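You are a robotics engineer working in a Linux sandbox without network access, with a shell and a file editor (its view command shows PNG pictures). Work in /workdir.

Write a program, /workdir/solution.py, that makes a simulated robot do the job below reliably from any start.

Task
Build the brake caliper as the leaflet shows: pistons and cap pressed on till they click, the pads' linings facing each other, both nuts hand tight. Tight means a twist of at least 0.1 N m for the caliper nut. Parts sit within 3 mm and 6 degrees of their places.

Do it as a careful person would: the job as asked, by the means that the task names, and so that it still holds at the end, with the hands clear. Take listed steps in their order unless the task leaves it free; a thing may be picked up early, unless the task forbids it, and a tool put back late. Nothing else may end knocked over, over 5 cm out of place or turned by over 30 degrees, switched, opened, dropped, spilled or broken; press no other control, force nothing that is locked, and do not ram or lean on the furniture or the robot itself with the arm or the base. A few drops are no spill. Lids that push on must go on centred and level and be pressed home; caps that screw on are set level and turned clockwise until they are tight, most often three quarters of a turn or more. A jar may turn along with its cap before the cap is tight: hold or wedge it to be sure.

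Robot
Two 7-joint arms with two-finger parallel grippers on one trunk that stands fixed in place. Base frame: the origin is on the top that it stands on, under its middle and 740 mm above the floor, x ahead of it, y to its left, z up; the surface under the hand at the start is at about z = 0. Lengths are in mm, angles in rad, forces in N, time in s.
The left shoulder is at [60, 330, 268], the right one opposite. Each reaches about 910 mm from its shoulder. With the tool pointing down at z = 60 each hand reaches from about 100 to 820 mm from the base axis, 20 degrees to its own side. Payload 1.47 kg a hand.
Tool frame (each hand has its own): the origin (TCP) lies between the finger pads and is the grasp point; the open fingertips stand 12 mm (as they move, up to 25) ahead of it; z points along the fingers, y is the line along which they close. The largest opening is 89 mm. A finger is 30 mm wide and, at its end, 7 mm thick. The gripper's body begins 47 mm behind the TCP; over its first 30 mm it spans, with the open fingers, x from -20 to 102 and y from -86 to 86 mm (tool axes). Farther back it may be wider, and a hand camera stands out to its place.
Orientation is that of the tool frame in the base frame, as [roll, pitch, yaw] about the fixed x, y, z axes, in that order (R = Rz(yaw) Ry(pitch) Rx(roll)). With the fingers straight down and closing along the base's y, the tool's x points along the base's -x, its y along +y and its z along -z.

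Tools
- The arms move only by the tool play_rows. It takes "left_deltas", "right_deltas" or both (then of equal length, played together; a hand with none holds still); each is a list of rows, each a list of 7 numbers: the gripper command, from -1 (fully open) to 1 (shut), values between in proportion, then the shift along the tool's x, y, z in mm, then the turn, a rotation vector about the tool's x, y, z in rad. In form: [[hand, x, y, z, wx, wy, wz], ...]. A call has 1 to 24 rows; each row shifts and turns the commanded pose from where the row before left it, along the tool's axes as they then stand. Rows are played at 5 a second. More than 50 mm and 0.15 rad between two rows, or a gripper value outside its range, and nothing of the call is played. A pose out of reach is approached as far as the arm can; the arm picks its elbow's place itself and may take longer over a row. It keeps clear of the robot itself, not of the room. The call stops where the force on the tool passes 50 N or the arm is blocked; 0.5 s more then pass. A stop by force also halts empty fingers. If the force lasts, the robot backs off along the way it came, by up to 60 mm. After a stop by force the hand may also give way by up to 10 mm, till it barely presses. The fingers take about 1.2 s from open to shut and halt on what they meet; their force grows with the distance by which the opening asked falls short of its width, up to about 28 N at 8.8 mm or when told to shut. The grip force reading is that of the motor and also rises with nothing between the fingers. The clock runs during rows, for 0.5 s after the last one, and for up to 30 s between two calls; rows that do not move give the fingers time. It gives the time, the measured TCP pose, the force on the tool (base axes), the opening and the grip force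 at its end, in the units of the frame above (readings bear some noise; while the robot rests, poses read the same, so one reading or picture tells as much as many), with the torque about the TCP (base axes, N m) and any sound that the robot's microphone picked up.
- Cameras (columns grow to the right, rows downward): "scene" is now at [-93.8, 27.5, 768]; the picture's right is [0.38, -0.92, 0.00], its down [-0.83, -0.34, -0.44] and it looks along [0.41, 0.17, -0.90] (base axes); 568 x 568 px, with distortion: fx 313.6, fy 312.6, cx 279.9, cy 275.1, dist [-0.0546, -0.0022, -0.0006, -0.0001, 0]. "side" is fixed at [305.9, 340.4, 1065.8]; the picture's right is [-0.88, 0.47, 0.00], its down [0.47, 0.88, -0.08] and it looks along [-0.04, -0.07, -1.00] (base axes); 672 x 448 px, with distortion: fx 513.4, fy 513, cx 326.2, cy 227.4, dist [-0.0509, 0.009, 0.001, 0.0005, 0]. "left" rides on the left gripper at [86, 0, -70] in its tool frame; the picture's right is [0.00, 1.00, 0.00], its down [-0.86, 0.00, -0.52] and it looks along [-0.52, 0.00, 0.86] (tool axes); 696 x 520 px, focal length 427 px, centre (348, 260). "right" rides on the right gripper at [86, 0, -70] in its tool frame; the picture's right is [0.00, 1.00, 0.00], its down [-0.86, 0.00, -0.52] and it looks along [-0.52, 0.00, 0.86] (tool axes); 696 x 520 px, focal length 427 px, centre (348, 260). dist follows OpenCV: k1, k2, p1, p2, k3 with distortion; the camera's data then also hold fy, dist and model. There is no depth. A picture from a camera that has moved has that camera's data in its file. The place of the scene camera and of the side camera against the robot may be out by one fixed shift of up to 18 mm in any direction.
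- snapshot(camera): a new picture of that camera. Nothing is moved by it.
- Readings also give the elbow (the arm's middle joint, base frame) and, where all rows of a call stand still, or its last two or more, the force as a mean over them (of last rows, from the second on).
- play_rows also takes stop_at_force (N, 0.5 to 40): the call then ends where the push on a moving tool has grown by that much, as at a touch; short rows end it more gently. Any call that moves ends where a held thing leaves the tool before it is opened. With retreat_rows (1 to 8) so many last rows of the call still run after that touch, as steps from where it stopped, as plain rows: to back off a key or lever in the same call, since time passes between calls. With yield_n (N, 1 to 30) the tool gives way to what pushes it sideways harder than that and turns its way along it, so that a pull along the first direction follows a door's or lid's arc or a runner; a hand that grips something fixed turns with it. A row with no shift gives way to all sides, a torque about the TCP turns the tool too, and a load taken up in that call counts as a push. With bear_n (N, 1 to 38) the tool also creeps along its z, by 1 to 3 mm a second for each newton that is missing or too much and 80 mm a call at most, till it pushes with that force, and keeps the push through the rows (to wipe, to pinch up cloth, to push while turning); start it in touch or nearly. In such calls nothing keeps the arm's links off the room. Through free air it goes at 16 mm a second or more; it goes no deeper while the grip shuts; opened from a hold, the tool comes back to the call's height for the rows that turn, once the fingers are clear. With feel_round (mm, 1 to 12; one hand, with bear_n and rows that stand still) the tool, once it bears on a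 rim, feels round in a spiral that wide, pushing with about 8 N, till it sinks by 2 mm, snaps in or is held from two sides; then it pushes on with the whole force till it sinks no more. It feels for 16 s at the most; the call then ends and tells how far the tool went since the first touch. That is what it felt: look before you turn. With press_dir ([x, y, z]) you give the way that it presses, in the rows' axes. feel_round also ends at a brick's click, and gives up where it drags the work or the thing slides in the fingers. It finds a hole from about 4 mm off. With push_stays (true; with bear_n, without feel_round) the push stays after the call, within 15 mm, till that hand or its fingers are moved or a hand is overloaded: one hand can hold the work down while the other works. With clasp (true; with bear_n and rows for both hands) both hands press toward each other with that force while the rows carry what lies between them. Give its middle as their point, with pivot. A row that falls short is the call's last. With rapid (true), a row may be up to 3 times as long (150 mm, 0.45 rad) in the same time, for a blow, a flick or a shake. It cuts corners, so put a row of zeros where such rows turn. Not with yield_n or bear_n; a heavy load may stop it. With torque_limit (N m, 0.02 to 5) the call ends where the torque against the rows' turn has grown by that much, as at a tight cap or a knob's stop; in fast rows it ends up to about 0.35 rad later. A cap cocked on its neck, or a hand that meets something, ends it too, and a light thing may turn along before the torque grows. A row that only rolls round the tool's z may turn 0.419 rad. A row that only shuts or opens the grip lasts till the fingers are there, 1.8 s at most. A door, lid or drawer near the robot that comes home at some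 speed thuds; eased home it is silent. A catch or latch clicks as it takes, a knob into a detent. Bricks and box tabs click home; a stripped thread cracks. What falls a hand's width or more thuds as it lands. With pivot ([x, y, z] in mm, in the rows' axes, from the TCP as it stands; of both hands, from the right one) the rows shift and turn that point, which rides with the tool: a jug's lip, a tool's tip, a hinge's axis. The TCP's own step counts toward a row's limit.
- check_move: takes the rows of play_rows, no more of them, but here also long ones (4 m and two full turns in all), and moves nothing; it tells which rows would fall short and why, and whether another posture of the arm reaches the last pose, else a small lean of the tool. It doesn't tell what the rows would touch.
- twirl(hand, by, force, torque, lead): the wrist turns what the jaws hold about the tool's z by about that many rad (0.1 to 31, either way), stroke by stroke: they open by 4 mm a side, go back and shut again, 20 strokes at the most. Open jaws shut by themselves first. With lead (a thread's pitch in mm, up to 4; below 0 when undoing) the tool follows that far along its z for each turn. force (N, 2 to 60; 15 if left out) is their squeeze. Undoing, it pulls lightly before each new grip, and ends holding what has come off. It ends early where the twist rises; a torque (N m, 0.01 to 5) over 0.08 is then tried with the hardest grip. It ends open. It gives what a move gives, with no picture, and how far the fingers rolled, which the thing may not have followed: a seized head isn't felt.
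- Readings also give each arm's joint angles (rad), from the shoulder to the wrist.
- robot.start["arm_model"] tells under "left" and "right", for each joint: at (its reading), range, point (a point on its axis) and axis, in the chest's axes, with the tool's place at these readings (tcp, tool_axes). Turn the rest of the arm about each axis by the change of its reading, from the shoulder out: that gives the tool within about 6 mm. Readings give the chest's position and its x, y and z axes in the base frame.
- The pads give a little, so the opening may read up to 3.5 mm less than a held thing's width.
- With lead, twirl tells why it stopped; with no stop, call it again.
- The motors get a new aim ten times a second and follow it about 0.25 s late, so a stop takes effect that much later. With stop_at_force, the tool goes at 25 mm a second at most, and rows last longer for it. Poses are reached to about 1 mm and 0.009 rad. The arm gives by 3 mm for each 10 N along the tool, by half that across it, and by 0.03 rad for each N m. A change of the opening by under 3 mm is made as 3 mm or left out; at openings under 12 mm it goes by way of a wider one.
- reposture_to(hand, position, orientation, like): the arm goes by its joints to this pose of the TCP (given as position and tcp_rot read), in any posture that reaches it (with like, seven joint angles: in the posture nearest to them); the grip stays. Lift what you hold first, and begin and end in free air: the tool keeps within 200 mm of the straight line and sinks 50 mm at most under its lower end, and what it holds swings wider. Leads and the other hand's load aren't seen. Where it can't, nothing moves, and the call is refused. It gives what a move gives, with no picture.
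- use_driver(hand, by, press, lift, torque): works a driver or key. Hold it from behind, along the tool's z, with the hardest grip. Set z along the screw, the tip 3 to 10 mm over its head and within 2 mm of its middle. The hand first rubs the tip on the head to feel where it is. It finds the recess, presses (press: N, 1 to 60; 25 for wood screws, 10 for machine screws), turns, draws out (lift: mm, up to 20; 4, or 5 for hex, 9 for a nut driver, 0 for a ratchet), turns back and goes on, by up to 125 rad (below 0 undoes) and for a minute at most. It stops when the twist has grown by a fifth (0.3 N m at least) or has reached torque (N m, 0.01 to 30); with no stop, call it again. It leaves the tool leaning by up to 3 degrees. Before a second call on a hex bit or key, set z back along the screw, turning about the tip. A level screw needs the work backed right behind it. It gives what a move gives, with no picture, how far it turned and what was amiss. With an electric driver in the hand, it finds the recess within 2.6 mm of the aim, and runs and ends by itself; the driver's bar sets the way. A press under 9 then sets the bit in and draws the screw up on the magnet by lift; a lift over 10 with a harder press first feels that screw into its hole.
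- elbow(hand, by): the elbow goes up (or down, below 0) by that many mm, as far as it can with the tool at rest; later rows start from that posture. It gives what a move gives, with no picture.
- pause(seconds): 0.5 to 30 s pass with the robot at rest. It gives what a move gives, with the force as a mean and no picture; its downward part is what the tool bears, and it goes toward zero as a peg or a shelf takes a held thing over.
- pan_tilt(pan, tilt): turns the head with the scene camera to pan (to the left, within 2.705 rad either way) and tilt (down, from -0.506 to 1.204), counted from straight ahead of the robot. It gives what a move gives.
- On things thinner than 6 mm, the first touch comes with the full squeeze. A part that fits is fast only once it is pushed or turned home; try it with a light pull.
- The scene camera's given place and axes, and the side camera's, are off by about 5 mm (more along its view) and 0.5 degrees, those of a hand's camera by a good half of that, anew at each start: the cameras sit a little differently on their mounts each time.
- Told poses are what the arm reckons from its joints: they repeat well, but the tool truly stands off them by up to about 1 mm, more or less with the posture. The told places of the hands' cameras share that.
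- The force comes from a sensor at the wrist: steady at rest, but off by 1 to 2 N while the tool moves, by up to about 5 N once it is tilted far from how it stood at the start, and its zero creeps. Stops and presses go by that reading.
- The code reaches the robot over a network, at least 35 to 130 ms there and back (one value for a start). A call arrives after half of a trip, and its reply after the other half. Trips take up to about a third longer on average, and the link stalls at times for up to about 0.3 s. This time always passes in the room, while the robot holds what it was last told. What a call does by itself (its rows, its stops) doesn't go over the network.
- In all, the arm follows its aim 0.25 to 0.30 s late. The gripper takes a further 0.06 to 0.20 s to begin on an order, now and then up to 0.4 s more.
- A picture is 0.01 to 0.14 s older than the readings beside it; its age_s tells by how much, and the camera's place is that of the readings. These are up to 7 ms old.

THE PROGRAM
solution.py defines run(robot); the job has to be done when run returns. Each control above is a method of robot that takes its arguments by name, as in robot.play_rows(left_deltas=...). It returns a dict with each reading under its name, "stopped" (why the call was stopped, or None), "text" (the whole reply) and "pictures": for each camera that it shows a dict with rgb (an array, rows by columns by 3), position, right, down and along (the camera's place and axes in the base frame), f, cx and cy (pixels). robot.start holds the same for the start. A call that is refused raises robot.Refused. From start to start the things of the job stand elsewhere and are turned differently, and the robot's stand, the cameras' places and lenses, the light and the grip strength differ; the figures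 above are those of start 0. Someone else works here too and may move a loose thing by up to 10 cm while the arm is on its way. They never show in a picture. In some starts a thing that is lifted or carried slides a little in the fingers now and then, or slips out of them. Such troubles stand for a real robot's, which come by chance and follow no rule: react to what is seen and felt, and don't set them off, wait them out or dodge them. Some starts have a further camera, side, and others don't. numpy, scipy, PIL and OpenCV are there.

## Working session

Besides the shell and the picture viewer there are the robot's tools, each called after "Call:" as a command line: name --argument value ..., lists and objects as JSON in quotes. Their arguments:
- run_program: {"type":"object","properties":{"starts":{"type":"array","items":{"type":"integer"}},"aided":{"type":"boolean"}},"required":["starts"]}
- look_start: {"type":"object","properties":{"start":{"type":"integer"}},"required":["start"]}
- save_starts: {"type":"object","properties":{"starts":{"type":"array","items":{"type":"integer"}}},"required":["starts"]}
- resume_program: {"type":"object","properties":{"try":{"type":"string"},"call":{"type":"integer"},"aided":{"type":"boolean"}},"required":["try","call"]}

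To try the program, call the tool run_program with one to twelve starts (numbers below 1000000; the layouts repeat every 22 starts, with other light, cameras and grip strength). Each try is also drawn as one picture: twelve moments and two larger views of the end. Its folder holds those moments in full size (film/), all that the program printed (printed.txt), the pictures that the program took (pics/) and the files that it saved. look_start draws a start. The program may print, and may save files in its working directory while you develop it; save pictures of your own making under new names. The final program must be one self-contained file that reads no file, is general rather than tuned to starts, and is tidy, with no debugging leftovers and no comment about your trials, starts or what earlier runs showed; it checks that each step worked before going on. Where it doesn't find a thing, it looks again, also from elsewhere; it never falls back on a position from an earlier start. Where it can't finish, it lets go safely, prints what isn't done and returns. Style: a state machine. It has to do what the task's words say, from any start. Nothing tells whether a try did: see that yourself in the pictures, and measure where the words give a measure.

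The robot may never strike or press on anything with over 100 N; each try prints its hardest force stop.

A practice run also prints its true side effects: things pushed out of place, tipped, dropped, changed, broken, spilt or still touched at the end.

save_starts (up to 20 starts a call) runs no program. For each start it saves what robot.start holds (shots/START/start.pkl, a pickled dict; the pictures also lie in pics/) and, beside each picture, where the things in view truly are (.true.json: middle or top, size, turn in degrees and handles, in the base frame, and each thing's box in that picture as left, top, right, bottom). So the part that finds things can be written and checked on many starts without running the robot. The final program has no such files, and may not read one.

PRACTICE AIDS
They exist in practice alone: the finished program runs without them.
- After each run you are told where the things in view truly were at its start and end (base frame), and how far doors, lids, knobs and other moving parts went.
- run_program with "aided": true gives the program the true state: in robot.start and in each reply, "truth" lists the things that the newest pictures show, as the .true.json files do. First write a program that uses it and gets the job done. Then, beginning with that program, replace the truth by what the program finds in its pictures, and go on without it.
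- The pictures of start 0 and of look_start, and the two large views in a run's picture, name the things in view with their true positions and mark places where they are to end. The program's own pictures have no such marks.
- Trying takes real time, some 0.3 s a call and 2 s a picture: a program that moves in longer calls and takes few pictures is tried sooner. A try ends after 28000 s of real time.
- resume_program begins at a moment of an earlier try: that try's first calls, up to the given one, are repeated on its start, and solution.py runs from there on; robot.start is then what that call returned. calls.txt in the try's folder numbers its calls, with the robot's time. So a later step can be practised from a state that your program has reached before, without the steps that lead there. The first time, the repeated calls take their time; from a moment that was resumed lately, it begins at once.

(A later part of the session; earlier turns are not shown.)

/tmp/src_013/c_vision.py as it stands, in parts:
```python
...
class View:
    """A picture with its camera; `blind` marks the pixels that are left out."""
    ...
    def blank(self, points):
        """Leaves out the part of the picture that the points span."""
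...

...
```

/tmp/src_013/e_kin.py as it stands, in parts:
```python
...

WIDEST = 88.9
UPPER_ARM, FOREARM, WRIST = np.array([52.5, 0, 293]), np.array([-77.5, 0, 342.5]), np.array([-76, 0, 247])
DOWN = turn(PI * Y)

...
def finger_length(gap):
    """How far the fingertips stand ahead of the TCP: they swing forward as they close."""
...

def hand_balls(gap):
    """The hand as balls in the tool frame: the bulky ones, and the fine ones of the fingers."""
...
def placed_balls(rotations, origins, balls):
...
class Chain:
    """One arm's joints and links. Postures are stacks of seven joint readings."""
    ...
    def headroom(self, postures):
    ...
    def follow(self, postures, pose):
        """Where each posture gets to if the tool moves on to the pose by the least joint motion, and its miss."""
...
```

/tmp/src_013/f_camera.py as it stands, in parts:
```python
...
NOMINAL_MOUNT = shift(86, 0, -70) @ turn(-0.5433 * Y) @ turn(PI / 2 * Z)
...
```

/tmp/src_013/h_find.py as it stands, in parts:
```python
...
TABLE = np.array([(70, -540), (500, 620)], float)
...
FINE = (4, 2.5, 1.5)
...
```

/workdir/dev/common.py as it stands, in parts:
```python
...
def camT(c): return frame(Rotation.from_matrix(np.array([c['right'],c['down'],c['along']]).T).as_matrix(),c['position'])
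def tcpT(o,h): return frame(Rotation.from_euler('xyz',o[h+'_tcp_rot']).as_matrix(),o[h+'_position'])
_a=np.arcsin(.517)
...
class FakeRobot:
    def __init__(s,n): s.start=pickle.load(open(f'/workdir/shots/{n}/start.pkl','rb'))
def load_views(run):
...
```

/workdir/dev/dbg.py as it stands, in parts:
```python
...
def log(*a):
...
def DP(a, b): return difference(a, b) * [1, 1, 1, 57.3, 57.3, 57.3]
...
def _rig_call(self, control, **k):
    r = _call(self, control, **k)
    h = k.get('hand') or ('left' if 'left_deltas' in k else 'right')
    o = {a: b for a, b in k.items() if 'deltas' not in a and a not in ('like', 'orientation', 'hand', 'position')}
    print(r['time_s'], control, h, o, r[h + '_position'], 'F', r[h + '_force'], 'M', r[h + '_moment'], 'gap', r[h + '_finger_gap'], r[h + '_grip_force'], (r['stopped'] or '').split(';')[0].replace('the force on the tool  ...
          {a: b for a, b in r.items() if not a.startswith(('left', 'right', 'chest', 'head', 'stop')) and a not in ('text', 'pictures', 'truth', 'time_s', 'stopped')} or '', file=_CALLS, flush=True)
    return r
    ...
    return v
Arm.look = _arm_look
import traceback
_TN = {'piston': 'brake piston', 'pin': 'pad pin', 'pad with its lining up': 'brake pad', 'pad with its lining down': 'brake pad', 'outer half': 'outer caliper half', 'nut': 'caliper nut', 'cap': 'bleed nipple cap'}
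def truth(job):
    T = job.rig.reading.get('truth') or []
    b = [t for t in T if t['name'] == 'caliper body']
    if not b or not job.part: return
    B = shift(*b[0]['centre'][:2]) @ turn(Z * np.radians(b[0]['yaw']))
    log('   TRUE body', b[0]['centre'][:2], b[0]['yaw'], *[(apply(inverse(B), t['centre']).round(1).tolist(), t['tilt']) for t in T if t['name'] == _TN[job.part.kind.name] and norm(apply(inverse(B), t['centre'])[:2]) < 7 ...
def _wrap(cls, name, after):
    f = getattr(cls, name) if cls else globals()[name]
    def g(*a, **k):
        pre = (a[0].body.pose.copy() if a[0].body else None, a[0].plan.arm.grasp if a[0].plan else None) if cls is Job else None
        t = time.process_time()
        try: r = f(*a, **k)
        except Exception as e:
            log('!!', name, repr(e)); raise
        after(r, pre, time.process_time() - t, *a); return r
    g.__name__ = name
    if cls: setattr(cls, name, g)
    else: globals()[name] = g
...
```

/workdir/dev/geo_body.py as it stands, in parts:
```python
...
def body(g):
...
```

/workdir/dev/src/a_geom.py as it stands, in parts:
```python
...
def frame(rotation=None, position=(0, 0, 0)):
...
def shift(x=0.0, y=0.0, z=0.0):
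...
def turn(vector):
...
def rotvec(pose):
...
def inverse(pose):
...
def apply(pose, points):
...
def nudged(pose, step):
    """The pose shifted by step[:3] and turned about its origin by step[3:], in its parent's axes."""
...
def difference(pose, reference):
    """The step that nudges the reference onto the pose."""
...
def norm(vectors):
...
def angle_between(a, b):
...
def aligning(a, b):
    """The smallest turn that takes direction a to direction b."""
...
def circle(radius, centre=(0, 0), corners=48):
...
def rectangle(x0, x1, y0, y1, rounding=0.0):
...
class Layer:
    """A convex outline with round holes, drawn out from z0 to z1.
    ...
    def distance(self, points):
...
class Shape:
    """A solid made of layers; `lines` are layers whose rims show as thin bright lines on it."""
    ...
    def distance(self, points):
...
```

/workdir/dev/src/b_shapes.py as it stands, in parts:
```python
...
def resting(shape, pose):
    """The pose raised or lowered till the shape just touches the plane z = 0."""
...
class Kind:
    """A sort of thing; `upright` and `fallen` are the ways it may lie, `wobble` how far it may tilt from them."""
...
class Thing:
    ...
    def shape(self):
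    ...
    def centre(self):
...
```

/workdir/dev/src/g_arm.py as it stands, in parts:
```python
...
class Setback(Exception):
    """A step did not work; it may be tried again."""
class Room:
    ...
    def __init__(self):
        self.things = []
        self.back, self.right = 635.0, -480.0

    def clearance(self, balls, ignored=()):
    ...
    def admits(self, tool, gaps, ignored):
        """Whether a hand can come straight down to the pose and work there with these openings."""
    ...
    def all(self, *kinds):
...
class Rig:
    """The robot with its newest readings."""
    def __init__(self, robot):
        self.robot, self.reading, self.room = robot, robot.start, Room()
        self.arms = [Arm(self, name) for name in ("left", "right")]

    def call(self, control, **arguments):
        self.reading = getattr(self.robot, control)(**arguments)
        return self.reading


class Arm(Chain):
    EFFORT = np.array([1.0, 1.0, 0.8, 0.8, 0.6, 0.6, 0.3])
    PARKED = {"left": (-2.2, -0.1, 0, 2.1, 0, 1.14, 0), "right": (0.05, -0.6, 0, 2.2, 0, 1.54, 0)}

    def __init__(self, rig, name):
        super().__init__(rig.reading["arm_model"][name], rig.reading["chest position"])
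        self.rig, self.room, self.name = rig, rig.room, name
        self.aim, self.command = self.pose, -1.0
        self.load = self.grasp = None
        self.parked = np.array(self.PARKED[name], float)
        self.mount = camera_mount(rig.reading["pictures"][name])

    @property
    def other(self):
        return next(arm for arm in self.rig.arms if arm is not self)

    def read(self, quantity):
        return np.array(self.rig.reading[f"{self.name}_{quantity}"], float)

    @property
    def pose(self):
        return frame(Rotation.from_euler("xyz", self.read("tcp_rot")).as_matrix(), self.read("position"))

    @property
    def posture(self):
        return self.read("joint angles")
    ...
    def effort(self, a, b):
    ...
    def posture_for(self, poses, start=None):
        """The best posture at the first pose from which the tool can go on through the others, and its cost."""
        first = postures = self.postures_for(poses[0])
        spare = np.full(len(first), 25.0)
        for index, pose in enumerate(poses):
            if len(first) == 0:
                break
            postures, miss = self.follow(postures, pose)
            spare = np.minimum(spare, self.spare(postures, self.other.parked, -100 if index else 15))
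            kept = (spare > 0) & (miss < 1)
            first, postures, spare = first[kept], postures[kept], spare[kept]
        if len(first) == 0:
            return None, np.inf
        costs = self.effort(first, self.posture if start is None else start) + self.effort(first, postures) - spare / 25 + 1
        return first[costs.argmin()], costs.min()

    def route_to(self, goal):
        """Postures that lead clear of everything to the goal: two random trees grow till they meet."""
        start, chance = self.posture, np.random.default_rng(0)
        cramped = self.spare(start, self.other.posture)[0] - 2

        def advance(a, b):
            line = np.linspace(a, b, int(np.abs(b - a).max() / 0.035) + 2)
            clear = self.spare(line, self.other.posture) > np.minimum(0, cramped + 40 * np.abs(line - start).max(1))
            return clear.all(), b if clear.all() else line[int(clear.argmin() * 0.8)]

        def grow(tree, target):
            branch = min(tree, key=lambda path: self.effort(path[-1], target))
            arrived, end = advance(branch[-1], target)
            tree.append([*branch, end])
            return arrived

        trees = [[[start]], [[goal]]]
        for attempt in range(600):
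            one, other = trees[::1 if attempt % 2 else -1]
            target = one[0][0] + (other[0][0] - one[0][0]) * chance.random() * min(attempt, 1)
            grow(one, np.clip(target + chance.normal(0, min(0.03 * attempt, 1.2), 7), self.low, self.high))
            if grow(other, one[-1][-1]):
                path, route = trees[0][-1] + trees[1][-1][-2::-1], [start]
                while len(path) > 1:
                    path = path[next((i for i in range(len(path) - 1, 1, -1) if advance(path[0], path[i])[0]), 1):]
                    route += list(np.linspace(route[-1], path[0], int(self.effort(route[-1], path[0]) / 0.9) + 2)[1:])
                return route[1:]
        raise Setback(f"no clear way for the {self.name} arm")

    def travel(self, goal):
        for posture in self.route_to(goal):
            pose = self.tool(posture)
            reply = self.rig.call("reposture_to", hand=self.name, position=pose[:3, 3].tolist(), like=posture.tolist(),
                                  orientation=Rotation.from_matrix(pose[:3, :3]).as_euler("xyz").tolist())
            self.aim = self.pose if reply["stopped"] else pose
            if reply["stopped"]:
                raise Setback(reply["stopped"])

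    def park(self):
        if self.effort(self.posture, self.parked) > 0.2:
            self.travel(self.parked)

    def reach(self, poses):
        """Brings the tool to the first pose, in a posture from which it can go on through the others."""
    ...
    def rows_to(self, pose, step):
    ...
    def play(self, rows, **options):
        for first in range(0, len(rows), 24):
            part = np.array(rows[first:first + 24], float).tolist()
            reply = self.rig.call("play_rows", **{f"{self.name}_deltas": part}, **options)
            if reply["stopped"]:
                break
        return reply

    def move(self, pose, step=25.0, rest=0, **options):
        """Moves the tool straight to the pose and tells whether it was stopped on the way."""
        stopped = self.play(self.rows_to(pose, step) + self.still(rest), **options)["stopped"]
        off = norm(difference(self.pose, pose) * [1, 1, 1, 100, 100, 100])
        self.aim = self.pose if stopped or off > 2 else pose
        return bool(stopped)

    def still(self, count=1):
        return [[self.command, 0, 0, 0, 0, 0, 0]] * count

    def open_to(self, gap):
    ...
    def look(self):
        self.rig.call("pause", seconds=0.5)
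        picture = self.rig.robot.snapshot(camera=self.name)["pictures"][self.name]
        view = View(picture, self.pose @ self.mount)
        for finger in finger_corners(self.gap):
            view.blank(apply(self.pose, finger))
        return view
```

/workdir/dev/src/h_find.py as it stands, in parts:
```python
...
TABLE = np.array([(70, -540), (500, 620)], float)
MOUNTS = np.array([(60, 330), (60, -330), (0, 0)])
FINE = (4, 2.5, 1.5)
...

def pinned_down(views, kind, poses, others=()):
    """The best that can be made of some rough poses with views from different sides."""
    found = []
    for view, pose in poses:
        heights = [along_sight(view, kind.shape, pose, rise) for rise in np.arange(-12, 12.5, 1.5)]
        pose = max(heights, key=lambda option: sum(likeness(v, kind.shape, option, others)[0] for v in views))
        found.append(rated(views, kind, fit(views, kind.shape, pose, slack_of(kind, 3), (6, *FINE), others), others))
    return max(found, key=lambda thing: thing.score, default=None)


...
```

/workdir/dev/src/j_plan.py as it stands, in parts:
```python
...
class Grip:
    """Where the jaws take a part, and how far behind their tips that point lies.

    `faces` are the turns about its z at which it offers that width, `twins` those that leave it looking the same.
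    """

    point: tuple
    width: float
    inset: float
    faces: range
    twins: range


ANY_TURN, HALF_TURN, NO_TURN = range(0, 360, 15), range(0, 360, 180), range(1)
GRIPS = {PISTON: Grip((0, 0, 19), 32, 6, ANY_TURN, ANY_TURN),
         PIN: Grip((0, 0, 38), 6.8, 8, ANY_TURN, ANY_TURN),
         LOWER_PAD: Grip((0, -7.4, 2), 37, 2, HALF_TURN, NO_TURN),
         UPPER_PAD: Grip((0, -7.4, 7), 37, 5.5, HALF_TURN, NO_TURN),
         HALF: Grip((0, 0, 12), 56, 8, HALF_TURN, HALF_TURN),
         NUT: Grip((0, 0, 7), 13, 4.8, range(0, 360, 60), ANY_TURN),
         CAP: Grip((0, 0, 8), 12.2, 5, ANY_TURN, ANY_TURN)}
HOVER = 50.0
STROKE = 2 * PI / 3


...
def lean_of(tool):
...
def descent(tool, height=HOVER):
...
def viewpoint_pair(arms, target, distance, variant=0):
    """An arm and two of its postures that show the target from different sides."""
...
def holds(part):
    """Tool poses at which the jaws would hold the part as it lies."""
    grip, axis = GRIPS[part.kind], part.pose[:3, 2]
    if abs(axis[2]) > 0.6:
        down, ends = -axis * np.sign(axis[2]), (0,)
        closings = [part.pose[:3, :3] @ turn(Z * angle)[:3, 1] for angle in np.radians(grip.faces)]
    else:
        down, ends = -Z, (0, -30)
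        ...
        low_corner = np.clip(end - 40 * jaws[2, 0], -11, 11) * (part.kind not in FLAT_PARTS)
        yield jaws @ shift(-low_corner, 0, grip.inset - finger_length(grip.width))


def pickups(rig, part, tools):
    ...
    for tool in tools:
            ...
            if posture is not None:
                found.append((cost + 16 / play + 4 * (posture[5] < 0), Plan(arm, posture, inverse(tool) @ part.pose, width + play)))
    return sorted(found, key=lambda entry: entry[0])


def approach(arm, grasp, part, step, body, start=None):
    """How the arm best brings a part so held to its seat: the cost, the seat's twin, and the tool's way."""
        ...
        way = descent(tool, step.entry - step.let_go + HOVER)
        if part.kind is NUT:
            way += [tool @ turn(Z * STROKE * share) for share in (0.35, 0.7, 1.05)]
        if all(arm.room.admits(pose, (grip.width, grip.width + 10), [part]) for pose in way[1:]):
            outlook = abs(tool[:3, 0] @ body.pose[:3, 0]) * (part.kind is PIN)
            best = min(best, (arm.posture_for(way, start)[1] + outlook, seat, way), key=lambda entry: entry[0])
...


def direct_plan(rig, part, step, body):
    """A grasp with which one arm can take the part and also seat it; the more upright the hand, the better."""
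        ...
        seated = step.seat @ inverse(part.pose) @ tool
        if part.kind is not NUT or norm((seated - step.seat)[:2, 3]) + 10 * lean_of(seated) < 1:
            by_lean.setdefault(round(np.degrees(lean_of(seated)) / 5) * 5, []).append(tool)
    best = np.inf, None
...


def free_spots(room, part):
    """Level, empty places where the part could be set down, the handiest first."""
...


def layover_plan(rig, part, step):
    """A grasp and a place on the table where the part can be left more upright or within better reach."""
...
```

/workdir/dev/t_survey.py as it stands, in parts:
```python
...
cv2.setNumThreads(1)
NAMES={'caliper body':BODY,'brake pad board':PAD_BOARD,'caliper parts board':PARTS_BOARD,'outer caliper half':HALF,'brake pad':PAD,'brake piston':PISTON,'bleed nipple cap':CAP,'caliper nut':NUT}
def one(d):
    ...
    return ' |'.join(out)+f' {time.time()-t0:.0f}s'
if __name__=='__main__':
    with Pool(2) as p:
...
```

```bash
cd /workdir
python3 - <<'E'
def sub(f,a,b):
    s=open(f).read(); assert s.count(a)==1,(f,a,s.count(a)); open(f,'w').write(s.replace(a,b))
f='dev/src/g_arm.py'
s=open(f).read()
a=s.index('    def travel(self, goal):'); b=s.index('    def park(self):')
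s=s[:a]+'''    def call(self, control, **arguments):
        reply = self.rig.call(control, **arguments)
        if self.load and ("left the tool" in (reply["stopped"] or "") or self.gap < 3):
            name, self.load = self.load.kind.name, None
            raise Setback(f"the {name} slipped out of the fingers")
        return reply

    def swing(self, posture):
        """Goes straight to a nearby posture; a step that the robot refuses is made in halves."""
        pose = self.tool(posture)
        try:
            reply = self.call("reposture_to", hand=self.name, position=pose[:3, 3].tolist(), like=posture.tolist(),
                              orientation=Rotation.from_matrix(pose[:3, :3]).as_euler("xyz").tolist())
        except self.rig.robot.Refused:
            if self.effort(self.posture, posture) < 0.2:
                raise
            halfway = (self.posture + posture) / 2
            self.swing(halfway)
            if self.effort(self.posture, halfway) > 0.5 * self.effort(halfway, posture):
                raise
            return self.swing(posture)
        self.aim = pose
        if reply["stopped"]:
            raise Setback(reply["stopped"])

    def travel(self, goal):
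        for posture in self.route_to(goal):
            self.swing(posture)

'''+s[b:]
s=s.replace('reply = self.rig.call("play_rows"','reply = self.call("play_rows"').replace('self.rig.call("pause"','self.call("pause"')
s=s.replace('''    def still(self, count=1):''','''    def glide(self, pose, step=10.0):
        """Moves the tool straight to the pose through what should be free air."""
        if self.move(pose, step):
            raise Setback(self.rig.reading["stopped"])

    def rise(self, height):
        self.glide(shift(z=height) @ self.aim)

    def still(self, count=1):''')
s=s.replace('''    def move(self, pose, step=25.0, rest=0, **options):''','''    def move(self, pose, step, **options):''').replace('self.rows_to(pose, step) + self.still(rest)','self.rows_to(pose, step)')
s=s.replace('''            view.blank(apply(self.pose, finger))
''','''            view.blank(apply(self.pose, finger))
        if self.load:
            self.grasp = grasp_seen(View(picture, self.mount), self.load.shape, self.grasp)
            view.blank(apply(self.pose @ self.grasp, self.load.shape.corners))
''')
s=s.replace('start, chance = self.posture, np.random.default_rng(0)','start, chance = self.posture, self.rig.chance')
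s=s.replace('''        self.arms = [Arm''','''        self.chance = np.random.default_rng(0)
        self.arms = [Arm''')
s=s.replace('''+ self.effort(first, postures) - spare / 25 + 1
''','''+ self.effort(first, postures)
        costs += 1 - spare / 25 + 2 * (first[:, 5] < 0)
''')
s=s.replace('''        self.things = []
        self.back''','''        unseen = Shape([Layer(rectangle(130, 700, -700, 700), 0, 150), Layer(rectangle(400, 700, -200, 700), 0, 255)], 100)
        self.things = [Thing(Kind("unseen table", unseen, any_colour, 0, []), np.eye(4))]
        self.back''')
open(f,'w').write(s)
open('dev/src/f_camera.py','a').write('''

def grasp_seen(view, shape, grasp):
    """The pose of a held part in the tool frame; it may have slid or swivelled between the jaws."""
    steady = fit([view], shape, grasp, [0.15, 0.15, 1, 0.01, 0.05, 0.02])
    starts = [nudged(grasp, np.array([x, 0, z, 0, pitch, 0]))
              for x, z, pitch in itertools.product(range(-6, 7, 2), range(-6, 9, 2), (-0.24, -0.12, 0, 0.12, 0.24))]
    starts.sort(key=lambda pose: -likeness(view, shape, pose)[0])
    slid = [fit([view], shape, pose, [1, 0.15, 2, 0.01, 0.15, 0.02]) for pose in starts[:8]]
    return max([steady, *slid], key=lambda pose: likeness(view, shape, pose)[0] + 0.12 * (pose is steady)
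               - 0.01 * norm(difference(pose, grasp) * [2, 1, 1, 15, 15, 15]))
''')
f='dev/src/j_plan.py'
sub(f,' + 4 * (posture[5] < 0)','')
sub(f,'''        if part.kind is NUT:
            way += [tool @ turn(Z * STROKE * share) for share in (0.35, 0.7, 1.05)]
        if all(arm.room.admits(pose, (grip.width, grip.width + 10), [part]) for pose in way[1:]):
''','''        if arm.room.admits(tool, (grip.width, grip.width + 10), [part]):
''')
sub(f,'''        if part.kind is not NUT or norm((seated - step.seat)[:2, 3]) + 10 * lean_of(seated) < 1:
    ''','')
sub(f,'''        yield jaws @ shift(-low_corner, 0, grip.inset - finger_length(grip.width))
''','''        tool = jaws @ shift(-low_corner, 0, grip.inset - finger_length(grip.width))
        x, y, z = np.abs(apply(inverse(tool) @ part.pose, part.shape.points)).T
        if part.kind is not NUT or not ((x < 14.6) & (y > 7.7) & (z < finger_length(grip.width) - 1.3)).any():
            yield tool
''')
sub(f,'"""Tool poses at which the jaws would hold the part as it lies."""','"""Tool poses at which the jaws would hold the part as it lies; they leave a nut\'s flange free."""')
sub(f,'''def free_spots(''','''def upright_way(arms, point, gap, rolls):
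    """An arm and its way down that puts the fingertips on the point, and on from there through the given rolls."""
    options = []
    for arm, bearing in itertools.product(arms, np.arange(12) * PI / 6):
        tool = shift(*point) @ turn(Z * bearing) @ DOWN @ shift(z=-finger_length(gap))
        way = descent(tool) + [tool @ turn(Z * roll) for roll in rolls]
        options.append((arm.posture_for(way)[1], arm, way))
    return min(options, key=lambda option: option[0])[1:]


def free_spots(''')
sub(f,'STROKE = 2 * PI / 3\n','')
sub(f,'''    twins: range

''','''    twins: range
    squeezed_to: float = 0.0

''')
sub(f,'12.2, 5, ANY_TURN, ANY_TURN)','12.2, 5, ANY_TURN, ANY_TURN, squeezed_to=9.0)')
E
cat > dev/src/k_job.py <<'E'


# --------------------------------------------------------------------------- the job

@dataclass(eq=False)
class Step:
    """A part's seat in the body's frame; it engages `entry` mm above it, and is let go `let_go` mm above it."""

    kind: Kind
    seat: np.ndarray
    entry: float
    let_go: float
    most_lean: float
    part: Thing = None
    fast: bool = False
    done: bool = False


def leaflet_steps():
    return [*(Step(PISTON, shift(*bore, 38), 18, 11, 30) for bore in BORES),
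            *(Step(PIN, shift(*hole, 38), 18, 0, 50) for hole in PIN_HOLES),
            Step(LOWER_PAD, shift(0, 2, 60), 23, 0, 20),
            Step(UPPER_PAD, shift(0, 2, 69), 9, 0, 20),
            Step(HALF, shift(z=TOWER_TOP), STUD_TOP - TOWER_TOP, 0, 20),
            *(Step(NUT, shift(*stud, TOWER_TOP + 22), 14, 8, 30) for stud in STUDS),
            Step(CAP, shift(z=TOWER_TOP + 28.5), 7.5, 3, 30)]


MOST_SETBACKS = 7
THREAD_PITCH, HAND_TIGHT, STROKE = 1.25, 0.25, 2.4
PRESS_FORCES = (12, 22, 30, 38, 38, 38)
FEELING_OFFSETS = np.vstack([np.zeros((2, 2)), circle(1.5, corners=6), circle(3, corners=8)])


class Job:
    """The state machine: each state is a method that returns the next one."""

    def __init__(self, robot):
        self.rig = Rig(robot)
        self.room = self.rig.room
        self.mishaps = (Setback, robot.Refused)
        self.steps = leaflet_steps()
        self.scenery, self.duds = [], []
        self.body = self.part = self.plan = None
        self.setbacks = 0

    def run(self):
        state = self.scan_room
        while state:
            try:
                state = state()
            except self.mishaps as mishap:
                print("Setback:", mishap)
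                self.setbacks += 1
                state = self.recover if self.setbacks <= MOST_SETBACKS else self.finish

    @property
    def step(self):
        return next((step for step in self.steps if not step.done), None)

    @property
    def fitted(self):
        return [step.part for step in self.steps if step.part]

    @property
    def held(self):
        return [arm.load for arm in self.rig.arms if arm.load]

    def all_but(self, part):
        return [thing for thing in self.room.things if thing is not part]

    # ---- looking

    def views_of(self, target, distance):
        arm, postures = viewpoint_pair(self.rig.arms, target, distance, self.setbacks)
        arm.other.park()
        views = []
        for posture in postures:
            arm.travel(posture)
            views.append(arm.look())
        return views

    def overviews(self):
        """Views of the whole table; after a setback they are taken from other places."""
        views = []
        for y in (-305, -80, 400, 160):
            arm = self.rig.arms[y < 0]
            for share in (1, 0.5, 0):
                ahead, aside, swivel = share * np.sin(np.array([1.1, 2.0, -2.0]) * self.setbacks) * (70, 50, 0.25)
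                eye = shift(215 + abs(ahead), y + aside, 335) @ turn(Z * swivel) @ turn(Y * (0.36 + abs(ahead) / 335))
                posture, _ = arm.posture_for([eye @ DOWN @ shift(*-NOMINAL_MOUNT[:3, 3])])
                if posture is not None:
                    arm.other.park()
                    arm.travel(posture)
                    views.append(arm.look())
                    break
        return views

    def take_stock(self, views, kind, count):
        """Adds the likeliest things of a kind to the room; places where a close look found nothing count less."""
        def merit(thing):
            return thing.score - 0.15 * sum(dud.kind is kind and norm(dud.centre - thing.centre) < 8 for dud in self.duds)

        found, chosen = [], []
        if kind is PIN:
            found = [rated(views, PIN, board.pose @ shift(*socket, BOARD_TOP), [board])
                     for board in self.room.all(PAD_BOARD) for socket in SOCKETS]
        for ways in (kind.upright, kind.fallen):
            if count and (kind is NUT or sum(merit(thing) > SURE for thing in chosen) < count):
                found += [thing for view in views if ways
                          for thing in recognised(view, kind, ways, self.room, self.room.things, places=count + 1)]
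                chosen = distinct(sorted(found, key=merit, reverse=True))[:count]
        self.room.things += chosen
        return chosen

    def move_body(self, pose):
        change = pose @ inverse(self.body.pose)
        for thing in [self.body, *self.fitted]:
            thing.pose = change @ thing.pose

    def refit_body(self, views, turns=(0,)):
        found = []
        for angle in turns:
            poses = [self.body.pose @ turn(Z * (angle + more)) for more in (0, 0.02, -0.02)]
            pose = search(views[0], BODY_SHAPE, poses, 6, self.fitted)[0][1]
            pose = fit(views, BODY_SHAPE, pose, [5, 5, 1, 0.003, 0.003, 0.05], others=self.fitted)
            found.append(rated(views, BODY, pose, self.fitted))
        best = max(found, key=lambda thing: thing.score)
        if best.score < DOUBTFUL:
            raise Setback("the body is not where it was")
        self.move_body(best.pose)

    # ---- handling

    def release(self, arm, play):
        arm.load = None
        arm.open_to(GRIPS[self.part.kind].width + play)
        arm.rise(HOVER)
        arm.open_to(WIDEST)

    def poise(self, height, gap, rolls=()):
        """Brings an upright hand over the seat; gives the arm and the pose with its fingertips so high above it."""
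        def spot():
            return apply(self.body.pose @ self.step.seat, height * Z)

        arm, way = upright_way(self.rig.arms, spot(), gap, rolls)
        planned = spot()
        arm.reach(way)
        self.refit_body([arm.look()])
        arm.open_to(gap)
        return arm, shift(*spot() - planned) @ way[1]

    # ---- states

    def scan_room(self):
        for arm in sorted(self.rig.arms, key=lambda arm: -arm.effort(arm.posture, arm.parked) * self.setbacks):
            arm.park()
        self.rig.call("pan_tilt", pan=0.15, tilt=1.1)
        picture = self.rig.robot.snapshot(camera="scene")["pictures"]["scene"]
        view = View(picture, frame(np.transpose([picture[key] for key in ("right", "down", "along")]), picture["position"]))
        self.scenery = recognised(view, LEAFLET, LEAFLET.upright, self.room, [], BACK_OF_TABLE, 2)[:1] + cloth_in(view)
        return self.survey

    def survey(self):
        views = self.overviews()
        known, self.room.things = self.room.things, list(self.scenery)
        bodies = self.take_stock(views, BODY, 1)
        if not bodies or bodies[0].score < DOUBTFUL:
            self.room.things = known
            raise Setback("the body is not to be seen")
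        self.body = self.body or bodies[0]
        twins = [bodies[0].pose @ turn(Z * angle) for angle in (0, PI)]
        self.move_body(max(twins, key=lambda pose: pose[:3, 0] @ self.body.pose[:3, 0]))
        self.room.things[-1:] = [self.body, *self.fitted]
        for board in self.take_stock(views, PAD_BOARD, 1):
            self.room.back, self.room.right = board.centre[0] + 405, min(board.centre[1] - 905, -480)
        self.take_stock(views, PARTS_BOARD, 1)
        for kind in (*FLAT_PARTS, PISTON, PIN, CAP, NUT):
            wanted = sum(step.kind is kind for step in self.steps)
            self.take_stock(views, kind, wanted - sum(thing.kind is kind for thing in self.fitted + self.held))
        self.room.things += self.held
        return self.inspect_body

    def inspect_body(self):
        self.refit_body(self.views_of(self.body.centre, 220), (0,) if self.fitted else (0, PI))
        return self.choose

    def choose(self):
        step = self.step
        if step is None:
            return self.finish
        if self.held:
            return self.insert if self.plan.layover is None else self.set_down
        if step.part is None:
            return self.inspect
        return self.check if step.fast else {PISTON: self.press, CAP: self.press, NUT: self.screw}.get(step.kind, self.check)

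    def inspect(self):
        kind = self.step.kind
        loose = [thing for thing in self.room.all(kind) if thing not in self.fitted]
        if not loose:
            raise Setback(f"no {kind.name} is to be seen")
        self.part = part = max(loose, key=lambda thing: 0.2 * thing.pose[2, 2] + thing.score)
        views, others = self.views_of(part.centre, 160 + part.shape.radius / 2), self.all_but(part)
        poses = [(view, search(view, part.shape, [part.pose], 5, others)[0][1]) for view in views]
        for view in views:
            nearby = recognised(view, kind, kind.upright + kind.fallen, self.room, others, part.centre[:2] + [[-25], [25]], 2)
            poses += [(view, thing.pose) for thing in nearby[:3]]
        found = pinned_down(views, kind, poses, others)
        if found.score < SURE - 0.02 * self.setbacks:
            self.duds.append(part)
            raise Setback(f"the {kind.name} is not where it was")
        part.pose, part.score = found.pose, found.score
        if part.pose[2, 2] > 0.997 and kind not in (PIN, HALF):
            level = nudged(part.pose, np.r_[0, 0, 0, rotvec(aligning(part.pose[:3, 2], Z))])
            part.pose = fit(views, part.shape, level, [2, 2, 2, 1e-4, 1e-4, 0.1], FINE, others)
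        return self.pick

    def pick(self):
        part, grip, others = self.part, GRIPS[self.part.kind], self.all_but(self.part)
        self.plan = plan = direct_plan(self.rig, part, self.step, self.body) or layover_plan(self.rig, part, self.step)
        arm = plan.arm
        arm.reach(descent(part.pose @ inverse(plan.grasp)))
        view = arm.look()
        pose = search(view, part.shape, [part.pose], 3, others)[0][1]
        pose = fit([view], part.shape, pose, [2, 2, 0.05, 1e-4, 1e-4, 0.02], FINE, others)
        if rated([view], part.kind, pose, others).score < DOUBTFUL:
            raise Setback(f"the {part.kind.name} is not where it was")
        part.pose = pose
        tool = pose @ inverse(plan.grasp)
        arm.open_to(plan.opening)
        arm.glide(shift(z=25) @ tool)
        if arm.move(tool, 3, stop_at_force=5) and arm.pose[2, 3] > tool[2, 3] + 1.5:
            raise Setback(f"the fingers met something by the {part.kind.name}")
        arm.open_to(grip.squeezed_to)
        if abs(arm.gap - grip.width) > 5:
            raise Setback(f"the fingers missed the {part.kind.name}")
        arm.load, arm.grasp = part, plan.grasp.copy()
        arm.grasp[[0, 2], 3] = (inverse(arm.pose) @ pose)[[0, 2], 3]
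        arm.rise(HOVER)
        return self.choose

    def set_down(self):
        arm = self.plan.arm
        arm.reach(descent(self.plan.layover @ inverse(arm.grasp)))
        arm.look()
        tool = self.plan.layover @ inverse(arm.grasp)
        arm.move(shift(z=6) @ tool, 5, stop_at_force=4)
        arm.move(shift(z=-1) @ tool, 1, stop_at_force=3)
        self.part.pose = self.plan.layover
        self.release(arm, 14)
        return self.inspect

    def insert(self):
        arm, step, part = self.plan.arm, self.step, self.part
        _, seat, way = approach(arm, arm.grasp, part, step, self.body)
        if seat is None:
            raise Setback(f"the {part.kind.name} cannot be brought to its seat")
        arm.reach(way)

        def above(lift, offset=(0, 0)):
            return self.body.pose @ shift(*offset, lift) @ seat @ inverse(arm.grasp)

        def height():
            return (inverse(self.body.pose) @ arm.pose @ arm.grasp - seat)[2, 3]

        self.refit_body([arm.look()])
        arm.glide(above(step.entry + 8))
        self.refit_body([arm.look()])
        lowest = step.let_go - 2.5 * (part.kind is not PISTON)
        for offset in FEELING_OFFSETS:
            arm.glide(above(step.entry + 4, offset))
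            free_force, before = arm.read("force"), np.inf
            while step.let_go + 1 < height() < before - 0.7:
                before = height()
                give = (arm.read("force") - free_force) * [GIVE, GIVE, 0]
                arm.move(shift(*give) @ shift(z=lowest - before) @ arm.aim, 1.2, stop_at_force=4)
            if height() < step.let_go + 2.3:
                break
            arm.rise(step.entry + 4 - height())
        else:
            raise Setback(f"the {part.kind.name} does not go into its seat")
        step.part, part.pose = part, self.body.pose @ seat
        self.release(arm, 8)
        return self.choose

    def press(self):
        step = self.step
        arm, home = self.poise(step.kind.shape.corners[:, 2].max(), 0)
        arm.glide(shift(z=step.entry + 4) @ home)
        free_force = arm.read("force")
        if not arm.move(shift(z=-4) @ home, 1.5, stop_at_force=4) or arm.pose[2, 3] > home[2, 3] + 7:
            self.release(arm, 0)
            return self.check
        for force in PRESS_FORCES:
            step.fast = "heard" in self.rig.reading or "heard" in arm.play(arm.still(6), bear_n=force)
            if step.fast:
                break
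            give = (arm.read("force") - free_force) * [GIVE, GIVE, 0] @ arm.pose[:3, :3]
            arm.play([[arm.command, *give, 0, 0, 0]], bear_n=force)
        arm.aim = arm.pose
        arm.rise(HOVER)
        arm.open_to(WIDEST)
        return self.check

    def screw(self):
        step, grip = self.step, GRIPS[NUT]
        arm, home = self.poise(grip.point[2] - grip.inset, grip.width + 12, np.array([0.35, 0.7, 1.0]) * STROKE)
        arm.glide(shift(z=25) @ home)
        if not arm.move(shift(z=step.let_go) @ home, 3, stop_at_force=4):
            for _ in range(5):
                reply = arm.call("twirl", hand=arm.name, by=12, force=20, torque=HAND_TIGHT, lead=THREAD_PITCH)
                if reply["stopped"]:
                    break
            step.fast = True
        arm.aim = arm.pose
        self.release(arm, 12)
        return self.check

    def check(self):
        step, part = self.step, self.step.part
        views = self.views_of(part.centre, 170)
        self.refit_body(views)
        found = pinned_down(views, step.kind, [(views[0], part.pose)], self.all_but(part))
        self.found = found
        step.done, self.setbacks = True, 0
        return self.choose

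    def recover(self):
        for arm in self.rig.arms:
            arm.withdraw()
        return self.scan_room

    def finish(self):
        for arm in self.rig.arms:
            try:
                arm.withdraw()
                arm.park()
            except self.mishaps as mishap:
                print("Setback:", mishap)
        undone = [step.kind.name for step in self.steps if not step.done]
        print("Not done: " + ", ".join(undone) if undone else "The caliper is built.")


def run(robot):
    Job(robot).run()
E
python3 - <<'E'
def sub(f,a,b):
    s=open(f).read(); assert s.count(a)==1,(f,a,s.count(a)); open(f,'w').write(s.replace(a,b))
f='/workdir/dev/src/g_arm.py'
sub(f,'''    def still(self, count=1):''','''    def withdraw(self):
        """Lifts the hand clear of the things on the table, and opens it if it is empty."""
        self.aim = self.pose
        if not self.load and self.command > -1:
            self.open_to(self.gap + 6)
        if self.pose[2, 3] < 160:
            self.move(shift(z=min(170 - self.pose[2, 3], 50)) @ self.aim, 8)
        if not self.load and self.command > -1:
            self.open_to(WIDEST)

    def still(self, count=1):''')
sub('/workdir/dev/src/e_kin.py','WIDEST = 88.9\n','WIDEST = 88.9\nGIVE = 0.15  # mm that the tool gives sideways for each newton\n')
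f='/workdir/dev/src/h_find.py'
sub(f,'MOUNTS =','BACK_OF_TABLE = np.array([(380, -250), (680, 550)], float)\nSURE, DOUBTFUL = 0.58, 0.45\nMOUNTS =')
sub(f,'def pinned_down(','''def distinct(things):
    """The things without those that take the place of an earlier one."""
    kept = []
    for thing in things:
        if all(norm(thing.centre - other.centre) > 1.4 * thing.shape.radius for other in kept):
            kept.append(thing)
    return kept


def pinned_down(''')
f='/workdir/dev/dbg.py'; s=open(f).read()
s=s[:s.index('def _wrap(')]+'''def _wrap(cls, name, after, before=lambda *a: None):
    f = getattr(cls, name) if cls else globals()[name]
    def g(*a, **k):
        pre = before(*a); t = time.process_time()
        try: r = f(*a, **k)
        except Exception as e:
            log('!!', name, repr(e)); raise
        after(r, pre, time.process_time() - t, *a); return r
    g.__name__ = name
    if cls: setattr(cls, name, g)
    else: globals()[name] = g
def _state(r, p, t, j, n):
    x = ()
    if n == 'inspect': x = (j.part.centre, 'tilt', np.degrees(np.arccos(min(1, j.part.pose[2, 2]))), 'score', j.part.score)
    if n == 'pick': x = (j.plan.arm.name, P(j.plan.grasp)[:3], 'lean', np.degrees(lean_of(j.plan.arm.pose)), 'gap', j.plan.arm.gap, j.plan.arm.read('grip_force'), 'q6', j.plan.arm.posture[5], '' if j.plan.layover is None else ('LAYOVER', j.plan.layover[:3, 3], np.degrees(np.arccos(min(1, j.plan.layover[2, 2]))).round()))
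    if n == 'survey': x = [f"{t.kind.name[-6:]}{t.centre.round().astype(int).tolist()}{t.score:.2f}" for t in j.room.things]
    if n in ('press', 'screw'): x = (j.step.fast,)
    if n == 'insert': x = ('q6', j.plan.arm.posture[5])
    log('==', n, p, f'cpu{t:.0f}', *x)
    if n == 'check': truth(j)
if 'Job' in globals():
    for _n in ('survey', 'inspect', 'pick', 'set_down', 'insert', 'press', 'screw', 'check', 'recover', 'finish'):
        _wrap(Job, _n, lambda r, p, t, j, n=_n: _state(r, p, t, j, n), lambda j: j.step.kind.name[-9:] if j.step else '')
    _wrap(Job, 'refit_body', lambda r, p, t, j, v, *a: log('   body', DP(j.body.pose, p), 'z', j.body.pose[2, 3], rated(v, BODY, j.body.pose, j.fitted).score, rated(v, BODY, j.body.pose @ turn(PI * Z), j.fitted).score if a else ''), lambda j, *a: j.body.pose.copy())
    _wrap(Job, 'release', lambda *a: None, lambda j, arm, play: arm.load and log('   release', DP(arm.pose @ arm.grasp, j.part.pose), 'F', arm.read('force')))
    _wrap(None, 'grasp_seen', lambda r, p, t, v, s, g: log('   grasp', DP(r, g), likeness(v, s, r)[0], 'SLID' if norm(DP(r, g) * [1, 1, 1, .3, .3, .3]) > 1 else ''))
    _wrap(None, 'pinned_down', lambda r, p, t, v, k, poses, *a: log('   pinned', k.name[-9:], r.centre - apply(poses[0][1], k.shape.centre), 'tilt', np.degrees(angle_between(r.pose[:3, 2], poses[0][1][:3, 2])), r.score))
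'''
open(f,'w').write(s)
E
cat > dev/mock.py <<'E'
"""Kinematic mock with perfect perception: checks logic and planning. usage: mock.py layouts..."""
import sys,os,json,glob,pickle,time,traceback
os.environ['OMP_NUM_THREADS']=os.environ['OPENBLAS_NUM_THREADS']='1'
from multiprocessing import Pool
def one(n,fault=None):
    d=f'/tmp/mock{n}'; os.makedirs(d,exist_ok=True); os.chdir(d)
    G={'__name__':'__main__'}; exec(''.join(open(f).read() for f in sorted(glob.glob('/workdir/dev/src/*.py'))),G)
    exec(compile(open('/workdir/dev/mock_world.py').read(),'mock_world','exec'),G)
    exec(open('/workdir/dev/dbg.py').read().replace('Arm.look = _arm_look',''),G)
    out=[]; G['print']=lambda *a,**k: print(*a,**k) if 'file' in k else out.append(' '.join(map(str,a)))
    t=time.time()
    try: G['simulate'](n)
    except Exception: out.append(traceback.format_exc()[-700:])
    L=[l.split() for l in open('log.txt')]; s=''
    for l in L:
        if 'pick' in l and '==' in l: s+=' '+('L' if 'left' in l else 'R')+str(round(float(l[l.index('lean')+1])))+'f'*(float(l[l.index('q6')+1])<0)+'~'*any('LAYOVER' in w for w in l)
        if 'insert' in l and '==' in l: s+='F'*(float(l[-1])<0)
    return f"{n} {time.time()-t:.0f}s calls {len(open('trace.txt').readlines())}{s} | "+' | '.join(out)
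if __name__=='__main__':
    with Pool(2,maxtasksperchild=1) as p:
        for r in p.imap(one,[int(a) for a in sys.argv[1:]]): print(r,flush=True)
E
cat > dev/mock_world.py <<'E'
import json,glob,pickle,os
WORLD=[]; JOB=[]
def load_world(n):
    T={}
    for f in glob.glob(f'/workdir/shots/{n}/pics/*.true.json'):
        for t in json.load(open(f))['things']: T[(t['name'],tuple(t['centre']))]=t
    K={'caliper body':BODY,'brake pad board':PAD_BOARD,'caliper parts board':PARTS_BOARD,'outer caliper half':HALF,'brake piston':PISTON,'bleed nipple cap':CAP,'caliper nut':NUT,'brake caliper leaflet':LEAFLET}
    for t in T.values():
        k=K.get(t['name']); yaw,tilt=np.radians([t.get('yaw',0),t.get('tilt',0)])
        if t['name']=='brake pad': k=UPPER_PAD if tilt>1 else LOWER_PAD; yaw+=tilt; tilt=0
        if 'shirt' in t['name']: WORLD.append(Thing(Kind('cloth',Shape([Layer(circle(105),0,30),Layer(circle(80),0,110)],20),None,0,[]),shift(t['centre'][0]+25,t['centre'][1])))
        if not k: continue
        R=turn(Z*yaw)@turn(Y*tilt) if k is not LEAFLET else turn(Z*yaw)@turn(Y*PI/2)@turn(Z*PI/2)
        P=shift(*t['centre'])@R@shift(*-k.shape.centre); P=shift(z=t['foot_top_z'][0])@resting(k.shape,P)
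        WORLD.append(Thing(k,P,.9))
    if not any(t.kind is PAD_BOARD for t in WORLD): WORLD.append(Thing(PAD_BOARD,[t for t in WORLD if t.kind is LOWER_PAD][0].pose@shift(55,-45,-18),.9))
    b=[t for t in WORLD if t.kind is PAD_BOARD][0]
    WORLD.extend(Thing(PIN,b.pose@shift(*s,9),.9) for s in SOCKETS)
def recognised(view,kind,ways,room,things,area=TABLE,places=3):
    return [Thing(kind,t.pose.copy(),.9) for t in WORLD if t.kind is kind and t is not BOT.held and (t.centre[:2]>area[0]).all() and (t.centre[:2]<area[1]).all() and not any(o.kind is kind and norm(o.centre-t.centre)<10 for o in things)]
def cloth_in(v): return [t for t in WORLD if t.kind.name=='cloth']
def fit(views,shape,pose,*a,**k): return pose
def search(view,shape,poses,*a,**k): return [(1,p) for p in poses]
def likeness(*a,**k): return .9,1.
def grasp_seen(v,s,g): return g
def camera_mount(p): return NOMINAL_MOUNT
def rated(views,kind,pose,others=()):
    t=Thing(kind,pose); t.score=.9 if any(w.kind is kind and norm(w.centre-t.centre)<3 and (kind is not BODY or w.pose[:3,0]@pose[:3,0]>0) for w in WORLD) else .1; return t
def pinned_down(views,kind,poses,others=()): return max([rated(views,kind,p) for _,p in poses[::-1]],key=lambda t:t.score)
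class Bot:
    class Refused(Exception): pass
    def __init__(s,n):
        s.start=pickle.load(open(f'/workdir/shots/{n}/start.pkl','rb')); s.r={k:v for k,v in s.start.items() if k not in('pictures','arm_model')}; s.held=None
        for p in s.start['pictures'].values(): p['rgb']=p['rgb'][:16,:16].copy()
        s.ch={h:Chain(s.start['arm_model'][h],s.start['chest position']) for h in('left','right')}; s.calls=0; s.fault=os.environ.get('FAULT','')
    def T(s,h): return s.ch[h].tool(np.array(s.r[h+'_joint angles']))
    def set(s,h,q):
        s.r[h+'_joint angles']=list(np.round(q,5).tolist()); T=s.T(h); s.r[h+'_position']=T[:3,3].round(2).tolist(); s.r[h+'_tcp_rot']=Rotation.from_matrix(T[:3,:3]).as_euler('xyz').tolist()
        if s.held and s.hand==h: s.held.pose=T@s.grasp
    def reply(s,stopped=None,**k): s.r['time_s']+=1; s.calls+=1; assert s.calls<4000; return dict(s.r,stopped=stopped,**k)
    def snapshot(s,camera): return s.start
    def pan_tilt(s,**k): return s.reply()
    pause=pan_tilt
    def reposture_to(s,hand,position,orientation,like):
        s.set(hand,like)
        if s.fault:
            r=fault(s,hand)
            if r: return s.reply(r)
        return s.reply()
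    def twirl(s,hand,**k):
        T=s.T(hand); nut=min((t for t in WORLD if t.kind is NUT),key=lambda t:norm(t.centre-T[:3,3])); dz=min(2.4,nut.pose[2,3]-106)
        nut.pose=shift(z=-dz)@nut.pose; s.set(hand,s.ch[hand].follow(s.r[hand+'_joint angles'],shift(z=-dz)@T)[0][0]); s.r[hand+'_finger_gap']=21
        return s.reply(TWIRL_STOP if dz<2.4 else None,**{'fingers rolled':dz*5})
    def play_rows(s,left_deltas=None,right_deltas=None,stop_at_force=None,bear_n=None,**k):
        h,rows=('left',left_deltas) if left_deltas else ('right',right_deltas); assert 1<=len(rows)<=24; job=JOB[0]
        for row in rows:
            assert norm(np.array(row[1:4]))<=50 and norm(np.array(row[4:]))<=.15 and abs(row[0])<=1
            T=s.T(h); gap=(1-row[0])/2*WIDEST; tip=apply(T,20*Z)
            near=min((t for t in WORLD if t.kind in GRIPS),key=lambda t:norm(apply(t.pose,GRIPS[t.kind].point)-tip)); g=GRIPS[near.kind]; close=norm(apply(near.pose,g.point)-tip)<14
            if not s.held and close and gap<g.width<s.r[h+'_finger_gap']: s.held,s.hand,s.grasp=near,h,inverse(T)@near.pose
            if s.held and s.hand==h:
                if gap>GRIPS[s.held.kind].width:
                    p=s.held; s.held=None
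                    if p.kind is PISTON and p.pose[2,3]>38: p.pose=shift(z=39.5-p.pose[2,3])@p.pose
                    if .6<p.pose[2,2]<.999: p.pose=shift(*p.centre[:2],apply(p.pose,p.shape.corners)[:,2].min()+1)
                else: gap=GRIPS[s.held.kind].width
            s.r[h+'_finger_gap']=gap; s.r[h+'_grip_force']=20*bool(s.held)
            if bear_n:
                if bear_n>25 and near.pose[2,3]>job.step.seat[2,3]+.1: near.pose=shift(z=job.step.seat[2,3]-near.pose[2,3])@near.pose; return s.reply(heard='snap')
                continue
            N=T@shift(*row[1:4])@turn(row[4:]); q,miss=s.ch[h].follow(s.r[h+'_joint angles'],N)
            if miss[0]>2 or s.ch[h].headroom(q).min()<0: print('FELL SHORT',s.r['time_s'])
            s.set(h,q[0])
            if stop_at_force and job.step:
                st=job.step
                if s.held and s.held.kind is not PISTON and -3<s.held.pose[2,3]-st.seat[2,3]-st.let_go<0 and norm((s.held.centre-job.body.centre)[:2])<70: return s.reply('the force on the tool changed by as much as was asked')
                if gap<1 and close and N[2,3]-finger_length(0)<apply(near.pose,near.shape.corners)[:,2].max(): return s.reply('the force on the tool changed by as much as was asked')
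        return s.reply()
TWIRL_STOP='torque'
def fault(s,hand): pass
def simulate(n):
    global BOT
    load_world(n); BOT=Bot(n); JOB.append(Job(BOT)); JOB[0].run()
E
python3 dev/mock.py 19 0
```

```text
19 47s calls 384 R10 R0 R10 R10 L0 L0 R8 L0 L0 L0 | The caliper is built.
0 50s calls 513 L0 L10 L20 L30 L0 L0 L11 L0 | Setback: no way to take the nut | Setback: no way to take the nut | Setback: no way to take the nut | Setback: no way to take the nut | Setback: no way to take the nut | Setback: no way to take the nut | Setback: no way to take the nut | Setback: no way to take the nut | Not done: nut, cap
```

```bash
cd /workdir
cat > /tmp/t3.py <<'E'
import sys; sys.path.insert(0,'/workdir/dev')
from common import *
import common
exec(open('/workdir/dev/mock_world.py').read(),common.__dict__)
n=int(sys.argv[1]); common.load_world(n); job=Job(common.Bot(n)); job.room.things=common.WORLD
for a in job.rig.arms: job.rig.reading[a.name+'_joint angles']=a.parked
for part in job.room.all(NUT):
    if part.pose[2,2]>.99: continue
    print(part.centre,part.pose[:3,2],[(t.kind.name,round(float(t.distance(part.centre)))) for t in job.room.things if t.distance(part.centre)<50])
    H=list(holds(part)); print(len(H))
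    for t in H:
        print((inverse(t)@part.pose)[:3,3],round(np.degrees(lean_of(t))),[round(float(job.room.clearance(placed_balls(t[None,:3,:3],t[None,:3,3],hand_balls(g)[1]),[part]).min()),1) for g in (13,21,29)],[round(a.posture_for(descent(t))[1],1) for a in job.rig.arms])
E
python3 /tmp/t3.py 0
```

```text
[139.   -24.     4.09] [ 0.53  0.84 -0.1 ] [('nut', 4), ('parts board', 10)]
8
[-17.96  -0.    19.71] 0 [-6.0, -5.9, -6.2] [inf, inf]
[-17.73   0.    18.51] 10 [-7.2, -7.9, -7.7] [inf, inf]
[-17.98   0.    20.93] 10 [-7.7, -7.7, -7.6] [inf, inf]
[-17.29   0.    17.37] 20 [-6.0, -7.4, -7.2] [inf, inf]
[-17.29   0.    17.37] 20 [-6.0, -7.4, -7.2] [inf, inf]
[-17.79   0.    22.14] 20 [-8.8, -8.8, -8.6] [inf, inf]
[-16.39  -0.    23.29] 30 [-11.9, -12.0, -11.7] [inf, inf]
[17.29  0.   17.37] 20 [-6.0, -7.4, -7.2] [inf, inf]
```

```bash
cd /workdir && python3 - <<'E'
import json,glob,numpy as np
for n in range(22):
    T={}
    for f in glob.glob(f'shots/{n}/pics/*.true.json'):
        for t in json.load(open(f))['things']:
            if t['name'] in('caliper nut','bleed nipple cap'): T[(t['name'],tuple(t['centre']))]=t['tilt']
    print(n,*[f"{k[0][-3:]}{[int(c) for c in k[1]]}t{v} o{np.hypot(*k[1][:2]):.0f} b{np.hypot(k[1][0]-60,k[1][1]+330):.0f};" for k,v in sorted(T.items()) if v>3 or np.hypot(*k[1][:2])<175 or np.hypot(k[1][0]-60,k[1][1]+330)<150])
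E
python3 -c "
from PIL import Image
a=Image.open('start0/pics/000_side.png'); b=Image.open('runs/015_start19/film.png').crop((260,780,420,1000)).resize((480,660),Image.BICUBIC)
c=a.crop((230,0,430,200)).resize((660,660),Image.BICUBIC); o=Image.new('RGB',(1140,660)); o.paste(c,(0,0)); o.paste(b,(660,0)); o.save('v/a.png')"
```

```text
0 nut[139, -24, 8]t96 o141 b316;
1 nut[164, 2, 15]t0 o164 b348;
2
3 cap[144, -263, 16]t0 o300 b107;
4 nut[182, -431, 8]t93 o468 b158; nut[309, -237, 10]t39 o389 b266;
5 nut[126, -91, 6]t0 o155 b248; nut[156, -16, 15]t0 o157 b328;
6 nut[137, 2, 15]t0 o137 b341; nut[147, -42, 15]t0 o153 b301;
7 nut[153, -304, 15]t0 o340 b97;
8 nut[138, -220, 10]t40 o260 b135;
9 cap[177, -251, 7]t0 o307 b141; nut[243, -274, 8]t102 o366 b191;
10 cap[150, -12, 16]t0 o150 b330; nut[136, -102, 8]t96 o170 b240;
11 nut[125, -61, 6]t0 o139 b277; nut[144, -119, 10]t37 o187 b227;
12 nut[133, -254, 8]t102 o287 b105; nut[156, -221, 15]t0 o271 b145;
13
14 nut[321, -220, 10]t35 o389 b283;
15
16 nut[143, -95, 15]t0 o172 b249; nut[332, 6, 8]t100 o332 b432;
17 nut[210, -160, 8]t102 o264 b227;
18 cap[133, -205, 16]t0 o244 b145; nut[117, -174, 8]t93 o210 b166; nut[168, -303, 15]t0 o346 b111;
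19
20 nut[153, -226, 15]t0 o273 b140;
21 nut[136, 45, 15]t0 o143 b383;
```

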